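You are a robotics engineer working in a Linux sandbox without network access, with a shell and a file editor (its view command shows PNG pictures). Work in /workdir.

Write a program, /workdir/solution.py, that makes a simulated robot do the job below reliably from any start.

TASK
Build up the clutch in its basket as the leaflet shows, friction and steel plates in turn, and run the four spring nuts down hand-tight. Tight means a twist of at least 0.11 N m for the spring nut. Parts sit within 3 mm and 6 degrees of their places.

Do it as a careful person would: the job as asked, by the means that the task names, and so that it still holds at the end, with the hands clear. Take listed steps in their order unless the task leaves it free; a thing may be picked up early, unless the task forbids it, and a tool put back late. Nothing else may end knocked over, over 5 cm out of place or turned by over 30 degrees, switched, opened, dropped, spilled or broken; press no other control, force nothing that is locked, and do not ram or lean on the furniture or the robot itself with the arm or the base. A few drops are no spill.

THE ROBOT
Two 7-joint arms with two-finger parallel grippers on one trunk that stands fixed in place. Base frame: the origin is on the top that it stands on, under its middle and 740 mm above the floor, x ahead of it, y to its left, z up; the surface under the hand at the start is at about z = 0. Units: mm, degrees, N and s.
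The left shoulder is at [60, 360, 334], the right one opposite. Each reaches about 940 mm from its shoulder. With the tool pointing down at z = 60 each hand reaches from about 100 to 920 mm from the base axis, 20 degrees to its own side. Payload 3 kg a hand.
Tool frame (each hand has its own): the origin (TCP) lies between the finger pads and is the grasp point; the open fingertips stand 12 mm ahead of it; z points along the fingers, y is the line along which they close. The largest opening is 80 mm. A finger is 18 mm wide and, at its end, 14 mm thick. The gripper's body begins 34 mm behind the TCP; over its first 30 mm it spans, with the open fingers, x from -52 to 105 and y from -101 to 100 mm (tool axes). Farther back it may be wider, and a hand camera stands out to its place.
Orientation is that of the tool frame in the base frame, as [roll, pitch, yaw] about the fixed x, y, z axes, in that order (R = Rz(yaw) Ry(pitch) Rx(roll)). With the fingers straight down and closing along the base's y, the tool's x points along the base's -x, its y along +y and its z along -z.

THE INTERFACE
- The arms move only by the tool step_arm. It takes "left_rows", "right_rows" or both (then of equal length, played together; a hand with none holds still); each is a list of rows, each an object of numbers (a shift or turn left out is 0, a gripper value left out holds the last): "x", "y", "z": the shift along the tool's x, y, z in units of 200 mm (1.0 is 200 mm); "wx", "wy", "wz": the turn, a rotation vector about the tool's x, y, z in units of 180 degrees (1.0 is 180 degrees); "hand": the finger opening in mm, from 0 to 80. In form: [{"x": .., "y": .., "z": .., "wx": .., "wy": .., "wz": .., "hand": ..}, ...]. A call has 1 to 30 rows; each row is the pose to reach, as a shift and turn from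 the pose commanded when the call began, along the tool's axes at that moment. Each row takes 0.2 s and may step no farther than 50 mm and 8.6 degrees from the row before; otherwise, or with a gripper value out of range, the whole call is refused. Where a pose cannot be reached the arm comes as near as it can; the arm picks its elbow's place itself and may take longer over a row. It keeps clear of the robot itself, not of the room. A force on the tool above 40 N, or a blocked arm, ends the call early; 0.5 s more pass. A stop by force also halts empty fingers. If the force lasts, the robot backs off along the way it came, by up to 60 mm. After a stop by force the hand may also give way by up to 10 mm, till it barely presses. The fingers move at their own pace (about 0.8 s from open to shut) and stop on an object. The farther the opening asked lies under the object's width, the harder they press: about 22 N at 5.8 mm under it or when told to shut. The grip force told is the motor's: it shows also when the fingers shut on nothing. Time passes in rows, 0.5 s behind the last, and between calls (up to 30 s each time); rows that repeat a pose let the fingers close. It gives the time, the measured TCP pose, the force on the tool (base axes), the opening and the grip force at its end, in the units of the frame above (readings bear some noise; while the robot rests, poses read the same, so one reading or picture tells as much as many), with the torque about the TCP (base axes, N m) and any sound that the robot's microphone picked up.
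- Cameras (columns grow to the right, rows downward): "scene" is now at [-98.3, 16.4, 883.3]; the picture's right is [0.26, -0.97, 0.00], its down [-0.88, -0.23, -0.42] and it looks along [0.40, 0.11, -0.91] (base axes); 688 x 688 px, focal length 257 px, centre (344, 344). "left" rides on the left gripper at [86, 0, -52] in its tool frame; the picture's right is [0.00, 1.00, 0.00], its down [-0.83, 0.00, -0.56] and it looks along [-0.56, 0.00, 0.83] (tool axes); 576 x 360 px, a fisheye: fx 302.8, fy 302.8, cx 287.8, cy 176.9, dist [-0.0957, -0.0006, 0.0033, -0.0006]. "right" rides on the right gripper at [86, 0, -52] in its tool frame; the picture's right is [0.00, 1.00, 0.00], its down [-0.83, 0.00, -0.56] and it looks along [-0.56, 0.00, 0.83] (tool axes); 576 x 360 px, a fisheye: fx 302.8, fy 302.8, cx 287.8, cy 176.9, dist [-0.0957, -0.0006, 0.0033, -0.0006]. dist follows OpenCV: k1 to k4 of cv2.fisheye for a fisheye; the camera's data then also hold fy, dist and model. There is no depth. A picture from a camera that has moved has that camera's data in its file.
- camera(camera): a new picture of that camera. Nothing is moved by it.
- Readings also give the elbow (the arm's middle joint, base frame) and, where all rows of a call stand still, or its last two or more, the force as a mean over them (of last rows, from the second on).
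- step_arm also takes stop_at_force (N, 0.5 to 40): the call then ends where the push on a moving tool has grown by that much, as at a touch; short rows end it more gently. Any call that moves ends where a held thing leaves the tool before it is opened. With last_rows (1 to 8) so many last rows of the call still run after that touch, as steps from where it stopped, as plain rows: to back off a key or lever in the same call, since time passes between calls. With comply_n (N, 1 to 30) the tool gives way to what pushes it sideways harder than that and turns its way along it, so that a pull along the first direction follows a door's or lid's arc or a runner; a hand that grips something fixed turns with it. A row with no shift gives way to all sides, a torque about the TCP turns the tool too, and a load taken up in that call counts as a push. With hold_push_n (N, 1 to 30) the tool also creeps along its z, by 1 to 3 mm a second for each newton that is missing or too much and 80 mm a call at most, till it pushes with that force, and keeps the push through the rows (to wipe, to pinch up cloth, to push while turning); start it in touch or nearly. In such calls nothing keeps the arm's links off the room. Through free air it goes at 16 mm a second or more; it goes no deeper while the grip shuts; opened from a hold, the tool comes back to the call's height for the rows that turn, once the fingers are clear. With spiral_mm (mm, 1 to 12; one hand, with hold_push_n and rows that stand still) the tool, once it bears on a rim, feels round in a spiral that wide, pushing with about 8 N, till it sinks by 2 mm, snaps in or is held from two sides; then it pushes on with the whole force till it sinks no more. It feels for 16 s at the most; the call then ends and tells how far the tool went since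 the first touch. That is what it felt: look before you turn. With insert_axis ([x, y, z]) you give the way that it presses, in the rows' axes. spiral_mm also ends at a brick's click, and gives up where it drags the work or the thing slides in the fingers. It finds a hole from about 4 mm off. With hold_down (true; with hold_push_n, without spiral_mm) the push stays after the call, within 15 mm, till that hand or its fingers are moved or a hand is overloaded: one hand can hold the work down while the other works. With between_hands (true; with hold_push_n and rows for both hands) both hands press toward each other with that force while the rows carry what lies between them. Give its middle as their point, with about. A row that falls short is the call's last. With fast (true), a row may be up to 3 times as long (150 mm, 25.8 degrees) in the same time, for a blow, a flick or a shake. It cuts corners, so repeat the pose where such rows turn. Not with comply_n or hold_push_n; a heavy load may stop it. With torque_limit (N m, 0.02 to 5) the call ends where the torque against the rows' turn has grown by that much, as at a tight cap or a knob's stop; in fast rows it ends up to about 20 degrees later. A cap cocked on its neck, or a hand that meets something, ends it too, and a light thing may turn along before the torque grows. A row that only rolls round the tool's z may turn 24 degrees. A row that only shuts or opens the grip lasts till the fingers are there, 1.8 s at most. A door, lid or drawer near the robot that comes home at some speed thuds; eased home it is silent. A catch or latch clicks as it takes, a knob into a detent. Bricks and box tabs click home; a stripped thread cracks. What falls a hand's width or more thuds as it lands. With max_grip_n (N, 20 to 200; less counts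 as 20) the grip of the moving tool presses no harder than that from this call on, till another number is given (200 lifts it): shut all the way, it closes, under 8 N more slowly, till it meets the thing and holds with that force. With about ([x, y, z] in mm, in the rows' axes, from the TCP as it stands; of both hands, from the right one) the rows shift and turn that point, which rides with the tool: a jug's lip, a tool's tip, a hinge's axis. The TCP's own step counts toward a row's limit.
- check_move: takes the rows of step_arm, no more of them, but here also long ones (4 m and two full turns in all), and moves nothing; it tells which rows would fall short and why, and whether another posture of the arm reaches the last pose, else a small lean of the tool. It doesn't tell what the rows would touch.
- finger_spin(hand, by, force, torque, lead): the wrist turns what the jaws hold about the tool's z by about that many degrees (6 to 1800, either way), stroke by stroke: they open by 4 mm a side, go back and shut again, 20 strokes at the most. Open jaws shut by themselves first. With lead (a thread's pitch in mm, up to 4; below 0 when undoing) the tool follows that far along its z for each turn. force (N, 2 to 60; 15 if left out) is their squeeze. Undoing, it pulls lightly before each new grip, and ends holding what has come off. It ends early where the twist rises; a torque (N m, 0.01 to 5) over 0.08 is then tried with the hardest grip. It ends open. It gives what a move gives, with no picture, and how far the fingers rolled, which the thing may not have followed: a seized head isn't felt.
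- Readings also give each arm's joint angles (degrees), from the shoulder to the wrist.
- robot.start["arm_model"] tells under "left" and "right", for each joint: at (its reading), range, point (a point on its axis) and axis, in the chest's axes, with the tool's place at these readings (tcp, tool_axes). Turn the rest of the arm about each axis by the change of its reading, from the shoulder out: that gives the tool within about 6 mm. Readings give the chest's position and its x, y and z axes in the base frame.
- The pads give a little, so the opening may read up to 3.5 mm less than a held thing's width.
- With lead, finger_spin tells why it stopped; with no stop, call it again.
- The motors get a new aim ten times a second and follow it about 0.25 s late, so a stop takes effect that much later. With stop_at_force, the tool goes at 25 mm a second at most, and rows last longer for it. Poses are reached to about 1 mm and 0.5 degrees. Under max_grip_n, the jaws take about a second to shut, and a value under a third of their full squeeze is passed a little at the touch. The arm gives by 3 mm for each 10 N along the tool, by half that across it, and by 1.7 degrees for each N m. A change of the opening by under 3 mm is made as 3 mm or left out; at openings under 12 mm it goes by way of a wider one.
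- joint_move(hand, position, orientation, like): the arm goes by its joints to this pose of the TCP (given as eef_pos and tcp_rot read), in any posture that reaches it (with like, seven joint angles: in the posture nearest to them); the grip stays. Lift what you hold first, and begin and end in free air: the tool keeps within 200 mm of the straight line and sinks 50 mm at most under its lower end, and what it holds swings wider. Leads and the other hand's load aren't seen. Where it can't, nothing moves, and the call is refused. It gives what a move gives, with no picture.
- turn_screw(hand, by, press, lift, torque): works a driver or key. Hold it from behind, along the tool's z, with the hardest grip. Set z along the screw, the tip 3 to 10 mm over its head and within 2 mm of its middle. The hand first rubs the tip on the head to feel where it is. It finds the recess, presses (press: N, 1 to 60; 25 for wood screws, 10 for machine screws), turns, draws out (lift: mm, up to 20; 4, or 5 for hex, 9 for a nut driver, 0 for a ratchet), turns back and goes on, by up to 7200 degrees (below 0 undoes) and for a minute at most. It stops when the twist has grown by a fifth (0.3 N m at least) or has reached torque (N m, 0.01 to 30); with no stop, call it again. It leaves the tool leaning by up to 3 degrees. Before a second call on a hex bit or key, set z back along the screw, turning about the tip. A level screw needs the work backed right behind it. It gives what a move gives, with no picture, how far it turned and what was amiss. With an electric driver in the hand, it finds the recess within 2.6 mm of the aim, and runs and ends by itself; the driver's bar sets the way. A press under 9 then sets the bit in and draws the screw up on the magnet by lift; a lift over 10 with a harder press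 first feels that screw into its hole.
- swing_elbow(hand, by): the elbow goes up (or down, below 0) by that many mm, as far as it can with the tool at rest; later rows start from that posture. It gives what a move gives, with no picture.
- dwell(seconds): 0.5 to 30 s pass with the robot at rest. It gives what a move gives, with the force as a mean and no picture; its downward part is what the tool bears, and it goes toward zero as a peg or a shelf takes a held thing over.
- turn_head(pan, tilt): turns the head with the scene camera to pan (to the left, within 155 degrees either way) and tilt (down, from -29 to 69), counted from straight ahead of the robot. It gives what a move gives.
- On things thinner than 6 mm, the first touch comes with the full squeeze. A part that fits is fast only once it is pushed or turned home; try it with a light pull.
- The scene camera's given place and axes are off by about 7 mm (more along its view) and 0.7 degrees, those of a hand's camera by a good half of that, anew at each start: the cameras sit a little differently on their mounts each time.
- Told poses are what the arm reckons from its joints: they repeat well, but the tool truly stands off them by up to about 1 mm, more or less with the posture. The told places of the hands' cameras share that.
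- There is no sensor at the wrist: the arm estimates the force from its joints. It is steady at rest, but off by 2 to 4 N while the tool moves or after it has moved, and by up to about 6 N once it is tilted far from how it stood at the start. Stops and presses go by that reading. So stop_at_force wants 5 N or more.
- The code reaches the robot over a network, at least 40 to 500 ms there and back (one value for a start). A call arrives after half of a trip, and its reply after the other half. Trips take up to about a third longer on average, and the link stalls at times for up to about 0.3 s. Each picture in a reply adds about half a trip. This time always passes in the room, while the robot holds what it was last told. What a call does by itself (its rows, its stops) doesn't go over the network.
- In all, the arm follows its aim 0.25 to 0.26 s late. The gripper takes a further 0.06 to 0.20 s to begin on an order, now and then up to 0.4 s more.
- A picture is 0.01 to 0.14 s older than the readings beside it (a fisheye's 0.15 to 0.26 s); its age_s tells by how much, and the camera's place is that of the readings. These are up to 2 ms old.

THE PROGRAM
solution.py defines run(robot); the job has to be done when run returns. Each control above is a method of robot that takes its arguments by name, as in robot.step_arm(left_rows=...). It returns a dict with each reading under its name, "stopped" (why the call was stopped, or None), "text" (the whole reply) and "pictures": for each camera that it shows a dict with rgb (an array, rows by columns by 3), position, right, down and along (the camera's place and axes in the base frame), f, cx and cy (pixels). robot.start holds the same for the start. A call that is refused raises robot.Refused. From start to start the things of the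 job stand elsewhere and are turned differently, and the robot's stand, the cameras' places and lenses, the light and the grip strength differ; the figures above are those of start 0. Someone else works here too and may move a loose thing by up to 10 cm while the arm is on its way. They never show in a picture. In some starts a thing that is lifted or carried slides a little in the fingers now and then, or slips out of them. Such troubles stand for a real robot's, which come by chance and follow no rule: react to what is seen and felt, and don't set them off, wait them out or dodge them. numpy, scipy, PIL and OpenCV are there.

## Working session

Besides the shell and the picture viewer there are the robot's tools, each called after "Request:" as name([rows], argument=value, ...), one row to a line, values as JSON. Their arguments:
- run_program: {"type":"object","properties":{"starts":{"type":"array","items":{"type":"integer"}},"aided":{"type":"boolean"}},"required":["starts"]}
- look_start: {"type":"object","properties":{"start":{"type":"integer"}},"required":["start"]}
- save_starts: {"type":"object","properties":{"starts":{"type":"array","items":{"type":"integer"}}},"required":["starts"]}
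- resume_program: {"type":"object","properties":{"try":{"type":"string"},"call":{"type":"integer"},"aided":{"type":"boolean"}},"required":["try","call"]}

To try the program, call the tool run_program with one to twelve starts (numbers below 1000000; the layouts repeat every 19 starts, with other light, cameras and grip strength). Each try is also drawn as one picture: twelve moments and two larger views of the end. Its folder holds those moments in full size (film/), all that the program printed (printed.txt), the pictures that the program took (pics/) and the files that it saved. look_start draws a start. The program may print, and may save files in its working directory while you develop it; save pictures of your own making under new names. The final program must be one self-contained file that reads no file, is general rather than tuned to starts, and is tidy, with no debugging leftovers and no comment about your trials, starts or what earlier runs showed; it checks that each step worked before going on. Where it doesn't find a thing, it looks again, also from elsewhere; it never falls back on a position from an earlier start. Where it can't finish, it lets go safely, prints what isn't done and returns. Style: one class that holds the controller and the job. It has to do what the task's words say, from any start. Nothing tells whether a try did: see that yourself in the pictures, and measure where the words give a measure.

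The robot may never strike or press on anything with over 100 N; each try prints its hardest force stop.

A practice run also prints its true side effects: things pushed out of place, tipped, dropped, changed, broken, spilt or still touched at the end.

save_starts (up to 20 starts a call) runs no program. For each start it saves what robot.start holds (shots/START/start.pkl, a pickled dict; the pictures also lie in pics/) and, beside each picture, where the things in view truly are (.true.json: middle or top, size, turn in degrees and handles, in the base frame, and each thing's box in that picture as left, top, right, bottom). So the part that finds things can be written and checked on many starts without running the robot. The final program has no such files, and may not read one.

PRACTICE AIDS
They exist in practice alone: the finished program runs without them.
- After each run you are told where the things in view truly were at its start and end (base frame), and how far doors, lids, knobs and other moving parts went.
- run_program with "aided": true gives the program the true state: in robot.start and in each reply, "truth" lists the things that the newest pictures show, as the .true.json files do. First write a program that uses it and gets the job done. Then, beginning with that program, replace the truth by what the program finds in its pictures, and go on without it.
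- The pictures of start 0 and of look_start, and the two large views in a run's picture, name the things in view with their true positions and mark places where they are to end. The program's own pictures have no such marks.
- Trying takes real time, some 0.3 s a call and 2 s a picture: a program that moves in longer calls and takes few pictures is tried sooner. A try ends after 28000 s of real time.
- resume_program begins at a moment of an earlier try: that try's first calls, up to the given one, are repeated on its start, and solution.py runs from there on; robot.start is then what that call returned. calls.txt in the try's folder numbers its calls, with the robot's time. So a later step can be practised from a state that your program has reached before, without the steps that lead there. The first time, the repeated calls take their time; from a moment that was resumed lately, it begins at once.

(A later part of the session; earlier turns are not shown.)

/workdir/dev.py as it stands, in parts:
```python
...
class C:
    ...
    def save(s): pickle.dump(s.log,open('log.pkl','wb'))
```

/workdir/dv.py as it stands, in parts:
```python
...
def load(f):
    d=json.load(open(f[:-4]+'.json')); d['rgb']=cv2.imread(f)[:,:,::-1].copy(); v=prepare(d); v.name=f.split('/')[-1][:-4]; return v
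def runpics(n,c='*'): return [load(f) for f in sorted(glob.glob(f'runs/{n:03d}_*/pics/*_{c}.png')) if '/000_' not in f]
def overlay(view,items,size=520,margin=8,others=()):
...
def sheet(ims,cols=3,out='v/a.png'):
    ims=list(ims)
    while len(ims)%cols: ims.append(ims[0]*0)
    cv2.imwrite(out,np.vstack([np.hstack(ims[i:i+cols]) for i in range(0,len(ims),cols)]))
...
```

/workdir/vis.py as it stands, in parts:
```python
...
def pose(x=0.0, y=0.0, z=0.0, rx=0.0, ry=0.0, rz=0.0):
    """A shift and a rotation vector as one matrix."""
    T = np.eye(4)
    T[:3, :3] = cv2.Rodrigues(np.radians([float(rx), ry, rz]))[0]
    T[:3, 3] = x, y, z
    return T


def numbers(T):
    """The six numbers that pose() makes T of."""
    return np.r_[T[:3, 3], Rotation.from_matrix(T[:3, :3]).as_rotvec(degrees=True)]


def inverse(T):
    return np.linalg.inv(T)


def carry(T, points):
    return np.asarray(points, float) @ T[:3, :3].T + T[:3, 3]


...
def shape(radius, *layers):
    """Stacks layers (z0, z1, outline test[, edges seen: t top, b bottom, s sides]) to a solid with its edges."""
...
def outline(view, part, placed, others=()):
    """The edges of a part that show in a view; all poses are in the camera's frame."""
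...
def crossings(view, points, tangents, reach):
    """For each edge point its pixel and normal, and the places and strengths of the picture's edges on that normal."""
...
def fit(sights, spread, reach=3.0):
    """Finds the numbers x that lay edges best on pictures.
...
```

View /workdir/v/a.png

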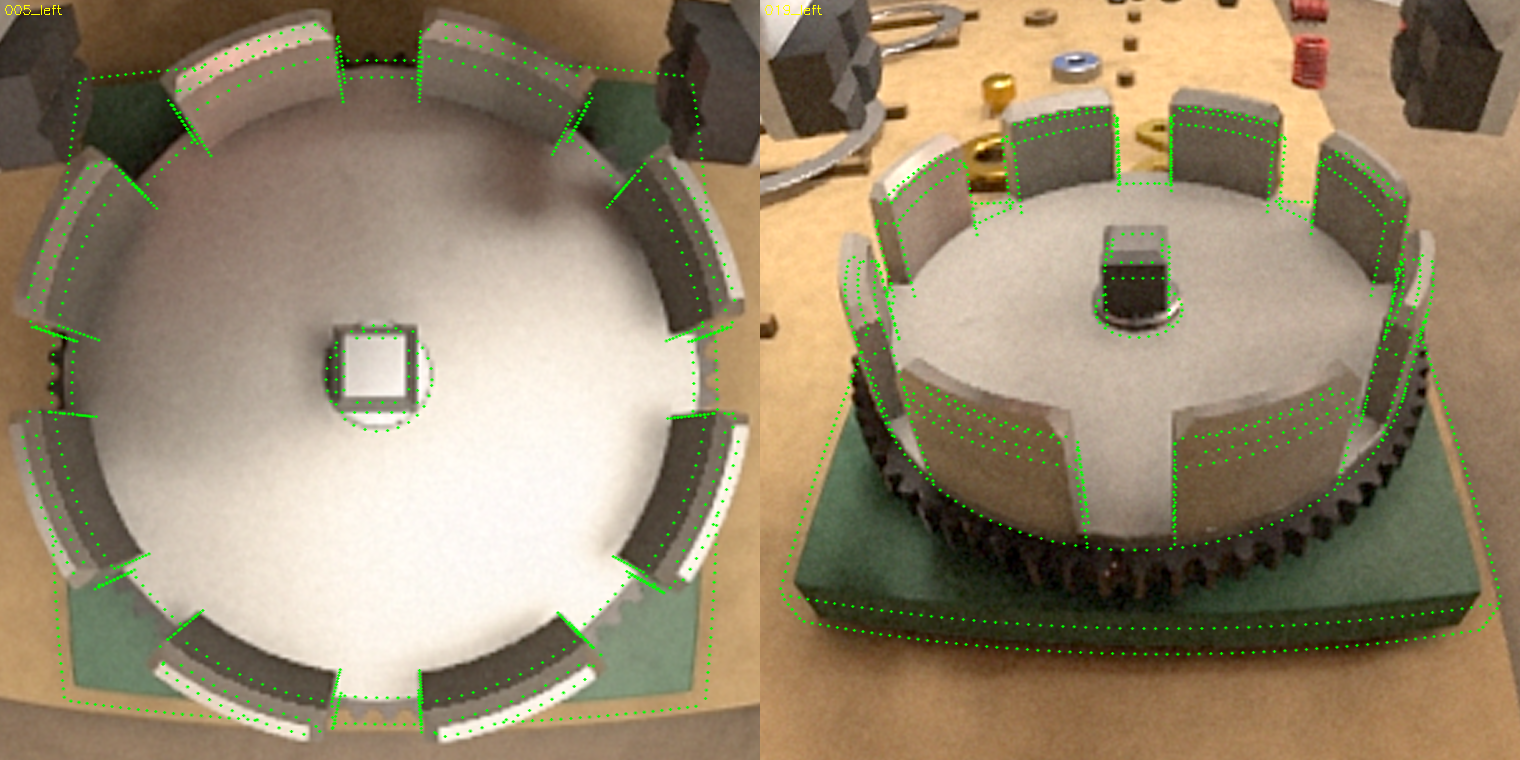

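```bash
cd /workdir; cat >> dv.py <<'EOF'
def sharp(view,P,Tn):
    pix,n,pl,st=crossings(view,P,Tn,2.5)
    return np.max(st*np.exp(-0.5*(pl/0.9)**2),axis=1)
def tune(make,par,VT,names=None,steps=(1.0,0.5,0.25),rounds=1,others=None):
    def score(p):
        S=make(Record(**p)); a=[]
        for k,(v,T) in enumerate(VT):
            P,Tn=outline(v,S,T,others[k] if others else ()); a.append(sharp(v,carry(T,P),Tn@T[:3,:3].T))
        return np.concatenate(a).mean()
    par=dict(par); best=score(par)
    for st in np.repeat(steps,rounds):
        for k in names or par:
            for d in (st,-st):
                ok=False
                while True:
                    q=dict(par); q[k]=round(q[k]+float(d),3); s=score(q)
                    if s>best+1e-4: par,best,ok=q,s,True
                    else: break
                if ok: break
    print(round(best,3),par); return par
def calib(V,parts,x0=np.zeros(6),reach=3,mount=(3,3,3,.3,.3,.3),zs=0.5):
    """parts: list of (shape, pose, view indices)"""
    n=len(parts); sights=[]
    def cam(x,i): return inverse(V[i].told@pose(*x[6+4*n+6*i:12+4*n+6*i])@pose(*(x0+x[:6])))
    def obj(x,k): return parts[k][1]@pose(*x[6+4*k:9+4*k],0,0,x[9+4*k])
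    for k,(S,T,idx) in enumerate(parts):
        for i in idx: sights.append((V[i],S,lambda x,i=i,k=k:cam(x,i)@obj(x,k),()))
    x,sh=fit(sights,np.r_[mount,[2,2,zs,2]*n,[.35,.35,.35,.1,.1,.1]*len(V)],reach)
    print('mount',x0+x[:6],[numbers(obj(x,k))[[0,1,2,5]] for k in range(n)],'shares',sh,'nuis',x[6+4*n:].reshape(-1,6).std(0))
    return x0+x[:6],[cam(x,i) for i in range(len(V))],[obj(x,k) for k in range(n)]
EOF
cat > t3.py <<'EOF'
from dv import *
def mk(p): return shape(76,(9,p.g,lambda g:g.square<p.gs),(p.f-2,p.f,lambda g:g.r<p.ro,'t'),
 (p.f,p.w,lambda g:(g.r>p.ri)&(g.r<p.ro)&(g.across8>p.s),'tbs'),(p.w,p.t,lambda g:(g.r>p.rt)&(g.r<p.ro)&(g.across8>p.st),'t'),
 (p.f,p.c,lambda g:g.r<p.cr,'t'),(p.c,p.h1,lambda g:g.square<p.q1,'ts'),(p.h1,p.h2,lambda g:g.square<p.q2,'t'))
par=dict(g=21,gs=72,f=41,w=66,t=69.5,ri=57,ro=63,rt=60,s=7.5,st=10,c=44,cr=9.5,h1=57,h2=59.5,q1=7,q2=5.5)
V=runpics(3,'left')[:8]; V=[V[i] for i in (0,1,2,3,4,7)]; x0=np.load('x0.npy')
VT=[(v,inverse(v.told@pose(*x0))@pose(282,130,0)) for v in V]
par=tune(mk,par,VT,steps=(1.5,0.7))
for it in range(2):
    m,C,O=calib(V,[(mk(Record(**par)),pose(282,130,0),range(len(V)))],x0)
    VT=[(v,c@O[0]) for v,c in zip(V,C)]
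    par=tune(mk,par,VT,steps=(0.5,0.2))
sheet([overlay(v,[(mk(Record(**par)),T)],760) for v,T in (VT[0],VT[4])],2)
EOF
time python3 t3.py
```

```text
0.431 {'g': 24.6, 'gs': 69.8, 'f': 42.5, 'w': 67.5, 't': 70.2, 'ri': 57, 'ro': 62.3, 'rt': 61.5, 's': 7.5, 'st': 10.1, 'c': 46.9, 'cr': 6.5, 'h1': 58.6, 'h2': 59.5, 'q1': 7, 'q2': 7.0}
mount [-4.61  0.75 -2.3  -0.5  -0.06 -0.03] [array([282.28, 130.12,  -0.26,   0.03])] shares [0.44 0.34 0.41 0.46 0.39 0.4 ] nuis [0.13 0.1  0.26 0.07 0.05 0.03]
0.543 {'g': 25.4, 'gs': 69.8, 'f': 42.9, 'w': 67.4, 't': 70.4, 'ri': 56.7, 'ro': 62.3, 'rt': 61.7, 's': 7.7, 'st': 10.4, 'c': 46.9, 'cr': 6.5, 'h1': 58.1, 'h2': 59.0, 'q1': 7.2, 'q2': 7.2}
mount [-4.43  1.51 -2.75 -0.31 -0.12  0.01] [array([282.42, 130.09,   0.02,  -0.04])] shares [0.54 0.39 0.52 0.55 0.43 0.48] nuis [0.07 0.14 0.05 0.03 0.01 0.01]
0.553 {'g': 25.6, 'gs': 69.8, 'f': 42.7, 'w': 67.4, 't': 70.4, 'ri': 56.7, 'ro': 62.3, 'rt': 61.7, 's': 7.7, 'st': 10.4, 'c': 46.9, 'cr': 6.5, 'h1': 58.1, 'h2': 59.0, 'q1': 7.2, 'q2': 7.2}/workdir/vis.py:63: RuntimeWarning: invalid value encountered in divide
  way = (ahead + behind) / np.linalg.norm(ahead + behind, axis=1, keepdims=True)

real	0m20.129s
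user	0m18.782s
sys	0m2.420s
```

View /workdir/v/a.png

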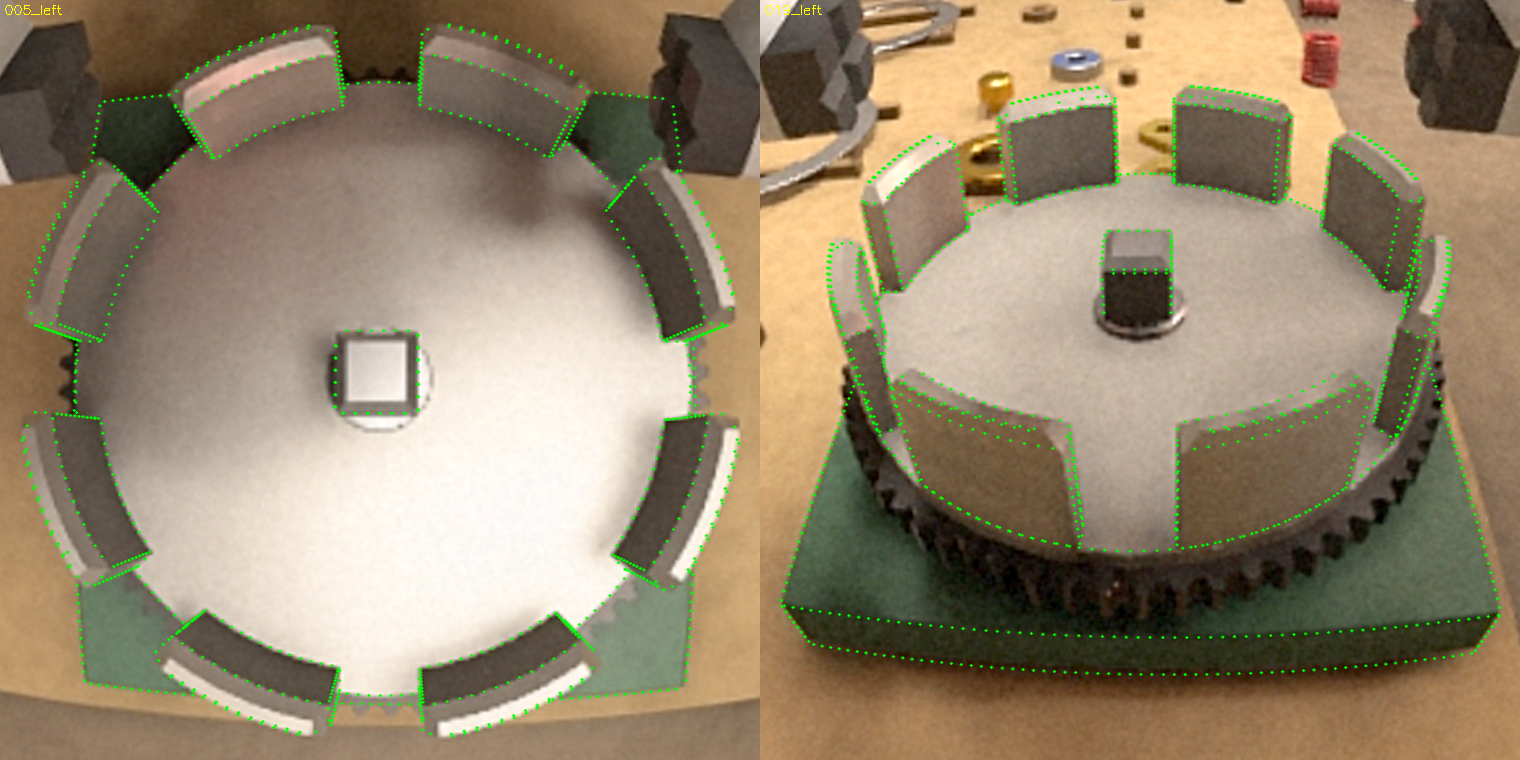

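```bash
cd /workdir; cat > t3.py <<'EOF'
from dv import *
def mk(p): return shape(76,(9,p.g,lambda g:g.square<p.gs),(p.g,p.f,lambda g:g.r<p.ro,'t'),
 (p.f,p.w,lambda g:(g.r>p.ri)&(g.r<p.ro)&(g.across8>p.s),'tbs'),(p.w,p.t,lambda g:(g.r>p.rt)&(g.r<p.ro)&(g.across8>p.st),'t'),
 (p.f,p.c,lambda g:g.r<p.cr,'t'),(p.c,p.h1,lambda g:g.square<p.q1,'ts'),(p.h1,p.h2,lambda g:g.square<p.q2,'t'))
par=dict(g=25.4,gs=70,f=42.7,w=67.4,t=70.4,ri=56.7,ro=62.4,rt=59.7,s=7.7,st=10.5,c=44.5,cr=9.5,h1=58.6,h2=60.6,q1=7,q2=5.3)
V=runpics(3,'left')[:8]; V=[V[i] for i in (0,1,2,3,4,7)]; x0=np.load('x0.npy')
W=runpics(5,'right')[:5]
x1=np.zeros(6)
for it in range(3):
    B=mk(Record(**par))
    x0,C,O=calib(V,[(B,pose(282,130,0),range(len(V)))],x0)
    x1,C1,O1=calib(W,[(B,pose(282,130,0),range(len(W)))],x1,reach=8 if it==0 else 3)
    VT=[(v,c@O[0]) for v,c in zip(V,C)]+[(v,c@O1[0]) for v,c in zip(W,C1)]
    if it: par=tune(mk,par,VT,steps=(0.2,))
np.save('xl.npy',x0); np.save('xr.npy',x1)
def mk(p):
    S=shape(56,(0,p.f,lambda g:g.r<55,'tb'),(p.f,p.d,lambda g:(g.r<p.rd)&(g.square>p.q),'t'),(p.f,p.e,lambda g:(g.r<p.rs)&(g.r>p.rd-1)&(g.across8>p.s),'tbs'),
    (p.d,p.p,lambda g:g.post<p.rp),(p.p,p.t,lambda g:g.post<p.rt,'ts')); S.posts=1; return S
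par=dict(f=2,d=14,e=13,rd=38,rs=41.2,q=7.7,s=4,p=42,t=59,rp=5.5,rt=2.9)
W=runpics(5,'right')[5:10]; V=runpics(3,'left')[8:12]
VT=[(v,inverse(v.told@pose(*x0))@pose(282.3,323,9,rz=170)) for v in V]+[(v,inverse(v.told@pose(*x1))@pose(282.3,323,9,rz=170)) for v in W]
par=tune(mk,par,VT,['f','d','e','p'],steps=(2,1))
for it in range(2):
    S=mk(Record(**par))
    _,C,O=calib(V,[(S,pose(282.3,323,9,rz=170),range(len(V)))],x0,mount=[.01]*6)
    _,C1,O1=calib(W,[(S,pose(282.3,323,9,rz=170),range(len(W)))],x1,mount=[.01]*6)
    VT=[(v,c@O[0]) for v,c in zip(V,C)]+[(v,c@O1[0]) for v,c in zip(W,C1)]
    par=tune(mk,par,VT,steps=(0.3,))
sheet([overlay(v,[(mk(Record(**par)),T)],760) for v,T in (VT[2],VT[6])],2)
EOF
time python3 t3.py
```

```text
mount [-4.42  1.33 -3.19 -0.33 -0.13  0.04] [array([282.38, 130.11,  -0.  ,  -0.07])] shares [0.51 0.35 0.49 0.53 0.42 0.45] nuis [0.05 0.17 0.12 0.04 0.03 0.01]
mount [ 0.95 -1.11  1.24 -0.36 -0.07  0.08] [array([282.6 , 130.12,   0.26,   0.17])] shares [0.48 0.43 0.42 0.44 0.43] nuis [0.09 0.21 0.13 0.04 0.05 0.04]
mount [-4.38  1.32 -3.19 -0.34 -0.14  0.05] [array([282.39, 130.11,   0.  ,  -0.08])] shares [0.51 0.35 0.49 0.53 0.42 0.45] nuis [0.05 0.16 0.12 0.04 0.02 0.01]
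mount [ 1.04 -1.26  1.27 -0.4  -0.08  0.09] [array([282.53, 130.16,   0.22,   0.15])] shares [0.48 0.43 0.42 0.44 0.44] nuis [0.08 0.13 0.12 0.04 0.05 0.04]
0.535 {'g': 25.6, 'gs': 70, 'f': 42.9, 'w': 67.4, 't': 70.2, 'ri': 56.9, 'ro': 62.6, 'rt': 59.3, 's': 7.7, 'st': 10.3, 'c': 45.7, 'cr': 9.5, 'h1': 58.6, 'h2': 60.6, 'q1': 7.2, 'q2': 5.1}
mount [-4.41  1.22 -3.37 -0.4  -0.13  0.04] [array([282.41, 130.07,   0.11,  -0.07])] shares [0.55 0.38 0.51 0.55 0.43 0.47] nuis [0.07 0.16 0.11 0.03 0.02 0.01]
mount [ 0.94 -1.4   1.09 -0.48 -0.08  0.09] [array([282.6 , 130.09,   0.34,   0.16])] shares [0.5  0.47 0.46 0.47 0.44] nuis [0.1  0.19 0.1  0.04 0.04 0.04]
0.539 {'g': 25.6, 'gs': 70, 'f': 42.7, 'w': 67.4, 't': 70.4, 'ri': 56.9, 'ro': 62.6, 'rt': 59.3, 's': 7.7, 'st': 10.3, 'c': 45.7, 'cr': 9.5, 'h1': 58.6, 'h2': 60.6, 'q1': 7.2, 'q2': 5.1}
0.503 {'f': 2, 'd': 15.0, 'e': 1.0, 'rd': 38, 'rs': 41.2, 'q': 7.7, 's': 4, 'p': 42, 't': 59, 'rp': 5.5, 'rt': 2.9}
mount [-4.41  1.22 -3.37 -0.39 -0.13  0.04] [array([281.87, 323.21,   7.98, 169.69])] shares [0.66 0.44 0.55 0.53] nuis [0.09 0.08 0.21 0.07 0.06 0.04]
mount [ 0.94 -1.4   1.09 -0.47 -0.08  0.09] [array([282.41, 322.63,   9.05, 169.82])] shares [0.53 0.43 0.45 0.45 0.46] nuis [0.2  0.1  0.37 0.06 0.03 0.02]
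0.594 {'f': 2, 'd': 14.7, 'e': 1.0, 'rd': 38, 'rs': 41.5, 'q': 7.1, 's': 4.6, 'p': 41.4, 't': 57.5, 'rp': 5.5, 'rt': 2.9}
mount [-4.41  1.22 -3.37 -0.39 -0.13  0.04] [array([281.95, 323.22,   8.14, 169.69])] shares [0.7  0.48 0.58 0.56] nuis [0.09 0.12 0.23 0.06 0.06 0.04]
mount [ 0.94 -1.4   1.09 -0.47 -0.08  0.09] [array([282.42, 322.7 ,   9.31, 169.83])] shares [0.57 0.47 0.48 0.48 0.5 ] nuis [0.19 0.1  0.38 0.04 0.03 0.03]
0.608 {'f': 2, 'd': 15.0, 'e': 1.0, 'rd': 37.7, 'rs': 41.2, 'q': 7.1, 's': 4.6, 'p': 41.4, 't': 57.2, 'rp': 5.5, 'rt': 2.9}
real	0m18.639s
user	0m20.083s
sys	0m0.860s
```

View /workdir/v/a.png

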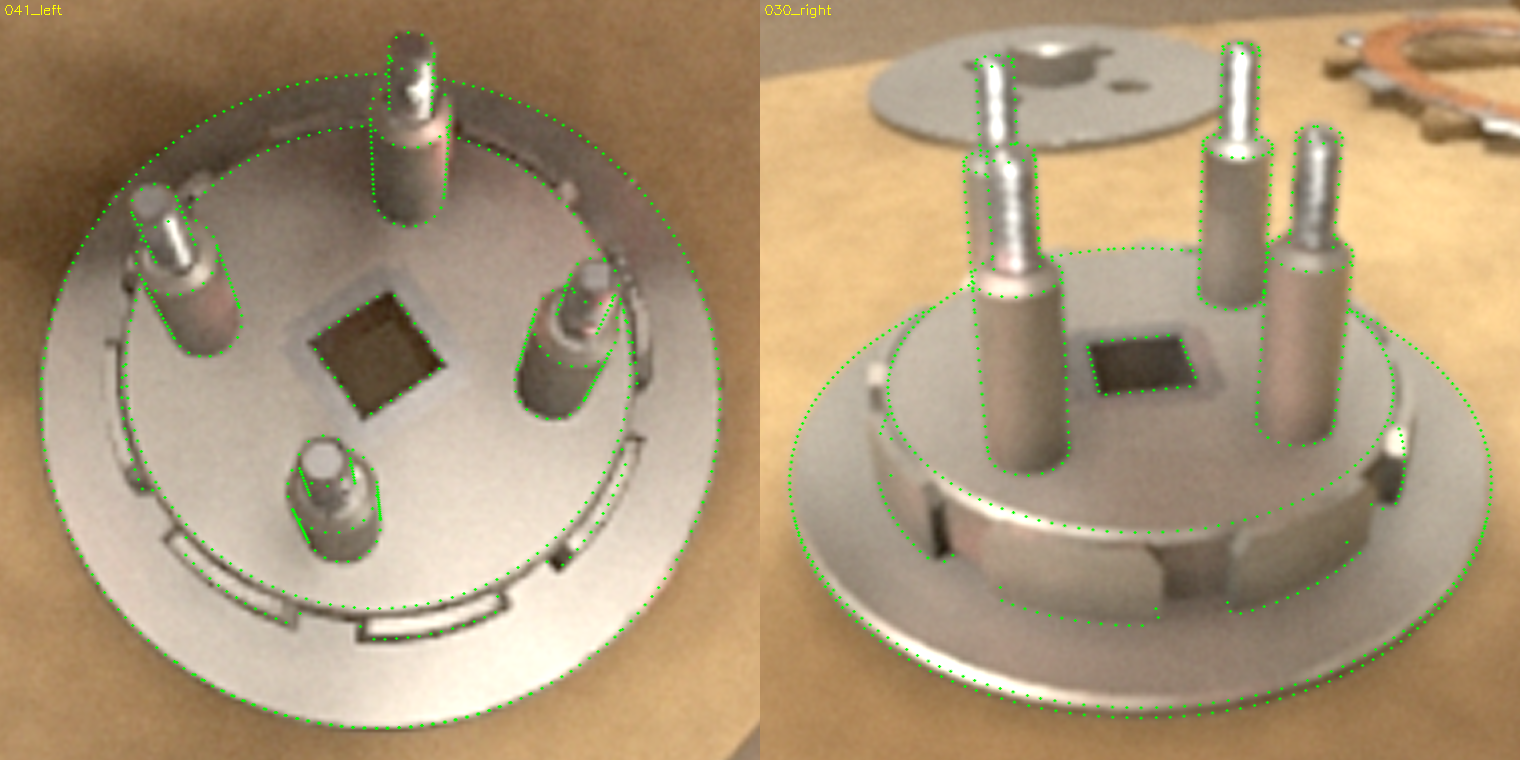

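```bash
cd /workdir; cat > t4.py <<'EOF'
from dv import *
xl=np.load('xl.npy'); xr=np.load('xr.npy')
R=runpics(5,'right'); L=runpics(5,'left'); L2=runpics(2,'left'); R2=runpics(2,'right')
ims=[]
def go(name,mk,par,V,x,T0,show=0,steps=(0.5,),names=None):
    print(name)
    for it in range(3):
        S=mk(Record(**par))
        _,C,O=calib(V,[(S,T0,range(len(V)))],x,mount=[.01]*6,reach=3,zs=0.4) if it==2 else quiet(V,S,T0,x)
        VT=[(v,c@O[0]) for v,c in zip(V,C)]
        if it<2: par=tune(mk,par,VT,names,steps=steps if it==0 else (0.2,))
    ims.append(overlay(VT[show][0],[(S,VT[show][1])],400))
import io,contextlib
def quiet(V,S,T0,x):
    with contextlib.redirect_stdout(io.StringIO()): return calib(V,[(S,T0,range(len(V)))],x,mount=[.01]*6,reach=3,zs=0.4)
go('washer',lambda p:shape(20,(0,p.h,lambda g:(g.r<p.ro)&(g.r>p.ri),'tb')),dict(h=3,ro=19,ri=10),R[10:13],xr,pose(340,5,16),2)
go('lifter',lambda p:shape(40,(0,p.h,lambda g:((g.r<p.ro)|(g.along4<p.l)&(g.across4<p.w)&(g.along4+g.across4<p.c))&(g.post>p.rp)&(g.r>p.rc),'tb'),(p.h,p.t,lambda g:(g.r<p.ro)&(g.r>p.ri),'tb')),dict(h=4.5,t=9.5,ro=15.5,ri=13.5,l=35,w=8,c=39.5,rp=3.7,rc=6),R[13:16],xr,pose(260,-5,9),2)
go('bearing',lambda p:shape(14,(0,p.h,lambda g:(g.r<p.ro)&(g.r>p.ri)),(p.h,p.h,lambda g:(g.r<p.a)&(g.r>p.b),'t')),dict(h=8.6,ro=13,ri=5.2,a=11,b=7.3),R[16:19],xr,pose(321,-99,9),2)
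go('pin',lambda p:shape(9,(0,p.s,lambda g:g.r<p.rs,'bs'),(p.s,p.h,lambda g:g.r<p.r),(p.h,p.t,lambda g:g.r<p.rt,'t')),dict(s=7,h=16,t=18,rs=4.5,r=8,rt=6.5),R[10:13]+R[16:19],xr,pose(352,-55,9),5)
go('nut',lambda p:shape(9,(0,p.s,lambda g:g.r<p.rs,'b'),(p.s,p.h,lambda g:(g.r<p.r)&(g.r>p.ri))),dict(s=3,h=15,rs=6,r=8,ri=3.4),L[0:3],xl,pose(272,-246,9),2)
go('spring',lambda p:shape(10,(0,p.h,lambda g:(g.r<p.r)&(g.r>p.ri))),dict(h=24,r=9,ri=6.3),L[3:6],xl,pose(203,-92,9),2)
go('steel',lambda p:shape(56,(0,p.h,lambda g:(g.r<p.ro)&((g.r>p.ri)|(g.along8>p.t)&(g.across8<p.w)),'t')),dict(h=2,ro=55,ri=42,t=39,w=2.8),[L2[9],L2[15]],xl,pose(460,-30,16),0,(0.3,),['ro','ri','t','w'])
go('fric',lambda p:shape(65,(0,p.h,lambda g:((g.r<p.ro)|(g.along8<p.t)&(g.across8<p.w))&(g.r>p.ri),'t')),dict(h=3,ro=55,ri=42.3,t=63,w=6.2),[L2[10],L2[14]],xl,pose(460,130,16),0,(0.3,),['ro','ri','t','w'])
go('press',lambda p:shape(56,(0,p.h,lambda g:(g.r<p.ro)&(g.post>p.rp),'tb'),(p.h,p.t,lambda g:g.r<p.rk)),dict(h=4,ro=55,rp=6.3,t=15.5,rk=13),[L2[13],L2[12]],xl,pose(318,498,9,rz=87),0,(0.3,))
sheet(ims[:8],4)
EOF
time python3 t4.py 2>&1 | cut -c1-200
```

```text
washer
0.528 {'h': 3, 'ro': 19, 'ri': 10.5}
0.543 {'h': 2.8, 'ro': 19, 'ri': 10.3}
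mount [ 0.94 -1.4   1.09 -0.48 -0.08  0.09] [array([340.38,   4.6 ,  16.21,  -0.05])] shares [0.55 0.42 0.4 ] nuis [0.02 0.25 0.46 0.05 0.01 0.01]
lifter
0.482 {'h': 4.5, 't': 8.0, 'ro': 16.0, 'ri': 14.0, 'l': 35, 'w': 9.0, 'c': 40.0, 'rp': 3.7, 'rc': 5.5}
0.563 {'h': 4.5, 't': 7.6, 'ro': 16.4, 'ri': 14.2, 'l': 35, 'w': 9.0, 'c': 40.0, 'rp': 3.5, 'rc': 5.9}
mount [ 0.94 -1.4   1.09 -0.47 -0.08  0.09] [array([260.58,  -5.26,   9.24,   0.13])] shares [0.51 0.44 0.5 ] nuis [0.11 0.18 0.09 0.03 0.03 0.02]
bearing
0.6 {'h': 8.6, 'ro': 13, 'ri': 5.7, 'a': 11, 'b': 7.3}
0.608 {'h': 8.6, 'ro': 13, 'ri': 5.9, 'a': 11, 'b': 7.5}
mount [ 0.94 -1.4   1.09 -0.48 -0.08  0.09] [array([321.85, -98.99,   8.25,   0.28])] shares [0.74 0.46 0.42] nuis [0.05 0.3  0.92 0.06 0.01 0.  ]
pin
0.614 {'s': 7.5, 'h': 16, 't': 18, 'rs': 4.0, 'r': 8, 'rt': 6.5}
0.626 {'s': 7.7, 'h': 16, 't': 18, 'rs': 4.0, 'r': 8, 'rt': 6.5}
mount [ 0.94 -1.4   1.09 -0.48 -0.08  0.09] [array([352.89, -54.57,   8.66,  -0.22])] shares [0.61 0.57 0.64 0.58 0.54 0.5 ] nuis [0.13 0.13 0.2  0.03 0.03 0.  ]
nut
0.683 {'s': 2.5, 'h': 15, 'rs': 6.5, 'r': 8, 'ri': 3.4}
0.695 {'s': 2.3, 'h': 15, 'rs': 6.5, 'r': 8, 'ri': 3.4}
mount [-4.41  1.22 -3.37 -0.4  -0.13  0.04] [array([ 272.27, -246.4 ,    7.95,    0.  ])] shares [0.6  0.57 0.66] nuis [0.12 0.16 0.07 0.02 0.02 0.  ]
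spring
0.751 {'h': 24, 'r': 9, 'ri': 6.3}
0.751 {'h': 24, 'r': 9, 'ri': 6.3}
mount [-4.41  1.22 -3.37 -0.4  -0.13  0.04] [array([203.18, -91.88,   8.59,   0.16])] shares [0.67 0.62 0.77] nuis [0.1  0.1  0.17 0.02 0.01 0.02]
steel
0.77 {'h': 2, 'ro': 55, 'ri': 42, 't': 39, 'w': 3.1}
0.782 {'h': 2, 'ro': 55, 'ri': 41.8, 't': 38.8, 'w': 2.9}
mount [-4.41  1.22 -3.36 -0.4  -0.13  0.04] [array([459.11, -30.21,  16.31,   0.08])] shares [0.74 0.71] nuis [0.04 0.37 0.06 0.08 0.   0.  ]
fric
0.625 {'h': 3, 'ro': 55, 'ri': 42.6, 't': 63, 'w': 6.2}
0.627 {'h': 3, 'ro': 55, 'ri': 42.6, 't': 62.8, 'w': 6.2}
mount [-4.41  1.22 -3.36 -0.4  -0.13  0.04] [array([459.14, 129.76,  16.58,  -0.  ])] shares [0.59 0.51] nuis [0.12 0.4  0.39 0.03 0.02 0.  ]
press
0.761 {'h': 4, 'ro': 55, 'rp': 6.3, 't': 14.9, 'rk': 13.3}
0.762 {'h': 4, 'ro': 55, 'rp': 6.3, 't': 15.3, 'rk': 13.3}
mount [-4.41  1.22 -3.36 -0.4  -0.14  0.04] [array([317.94, 496.71,   9.56,  86.83])] shares [0.69 0.71] nuis [0.22 0.06 0.05 0.03 0.05 0.02]
real	0m9.845s
user	0m8.137s
sys	0m1.697s
```

View /workdir/v/a.png

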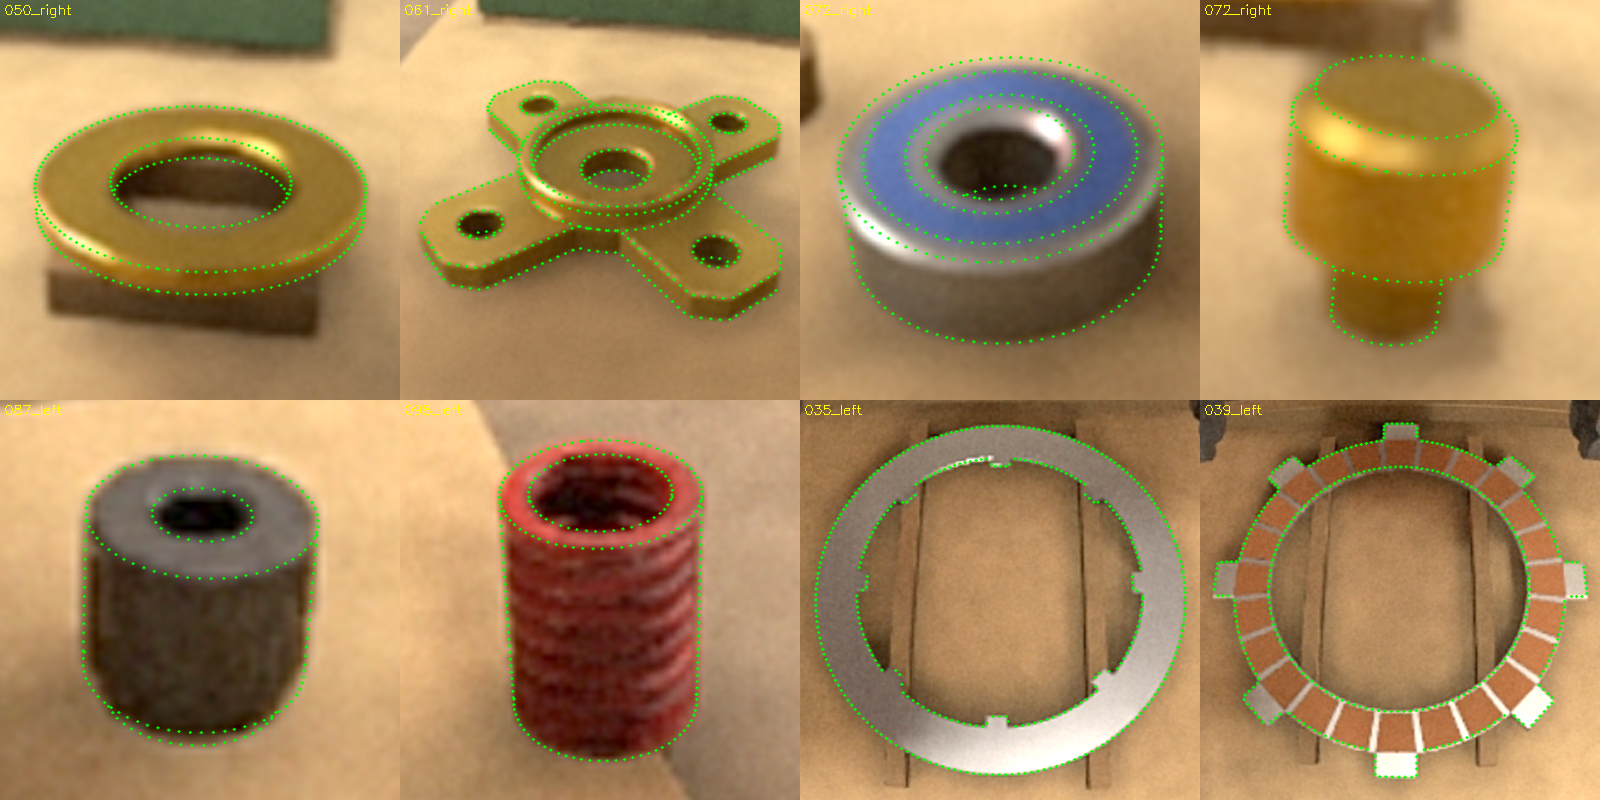

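```bash
cd /workdir; cat > t5.py <<'EOF'
from dv import *
xl=np.load('xl.npy'); xr=np.load('xr.npy')
L=runpics(5,'left')[-4:]; R=runpics(5,'right')
N=pose(86,0,-51.6)@pose(ry=-34.22)@pose(rz=90); print(N)
def mk(p): return shape(30,(p.z0,p.z1,lambda g:(abs(g.x)<p.w)&(g.y>p.y0)&(g.y<p.y1)),(p.z2,p.z1,lambda g:(abs(g.x)<p.w)&(g.y>p.y1)&(g.y<p.y2)))
par=dict(z0=-9,z1=9,w=9,y0=0,y1=10,y2=15,z2=-3)
VT=[]
for v,w,x in [(L[0],80,xl),(L[1],50,xl),(L[2],20,xl),(L[3],0,xl),(R[0],80,xr),(R[13],80,xr)]:
    for a in (0,180): VT.append((v,inverse(N@pose(*x))@pose(rz=a)@pose(y=w/2)))
S=mk(Record(**par))
sheet([overlay(VT[i][0],[(S,VT[i][1])],520,35) for i in (0,2,4,5,6,8)],3)
EOF
python3 t5.py
```

```text
[[  0.    -0.83  -0.56  86.  ]
 [  1.     0.     0.     0.  ]
 [  0.    -0.56   0.83 -51.6 ]
 [  0.     0.     0.     1.  ]]
```

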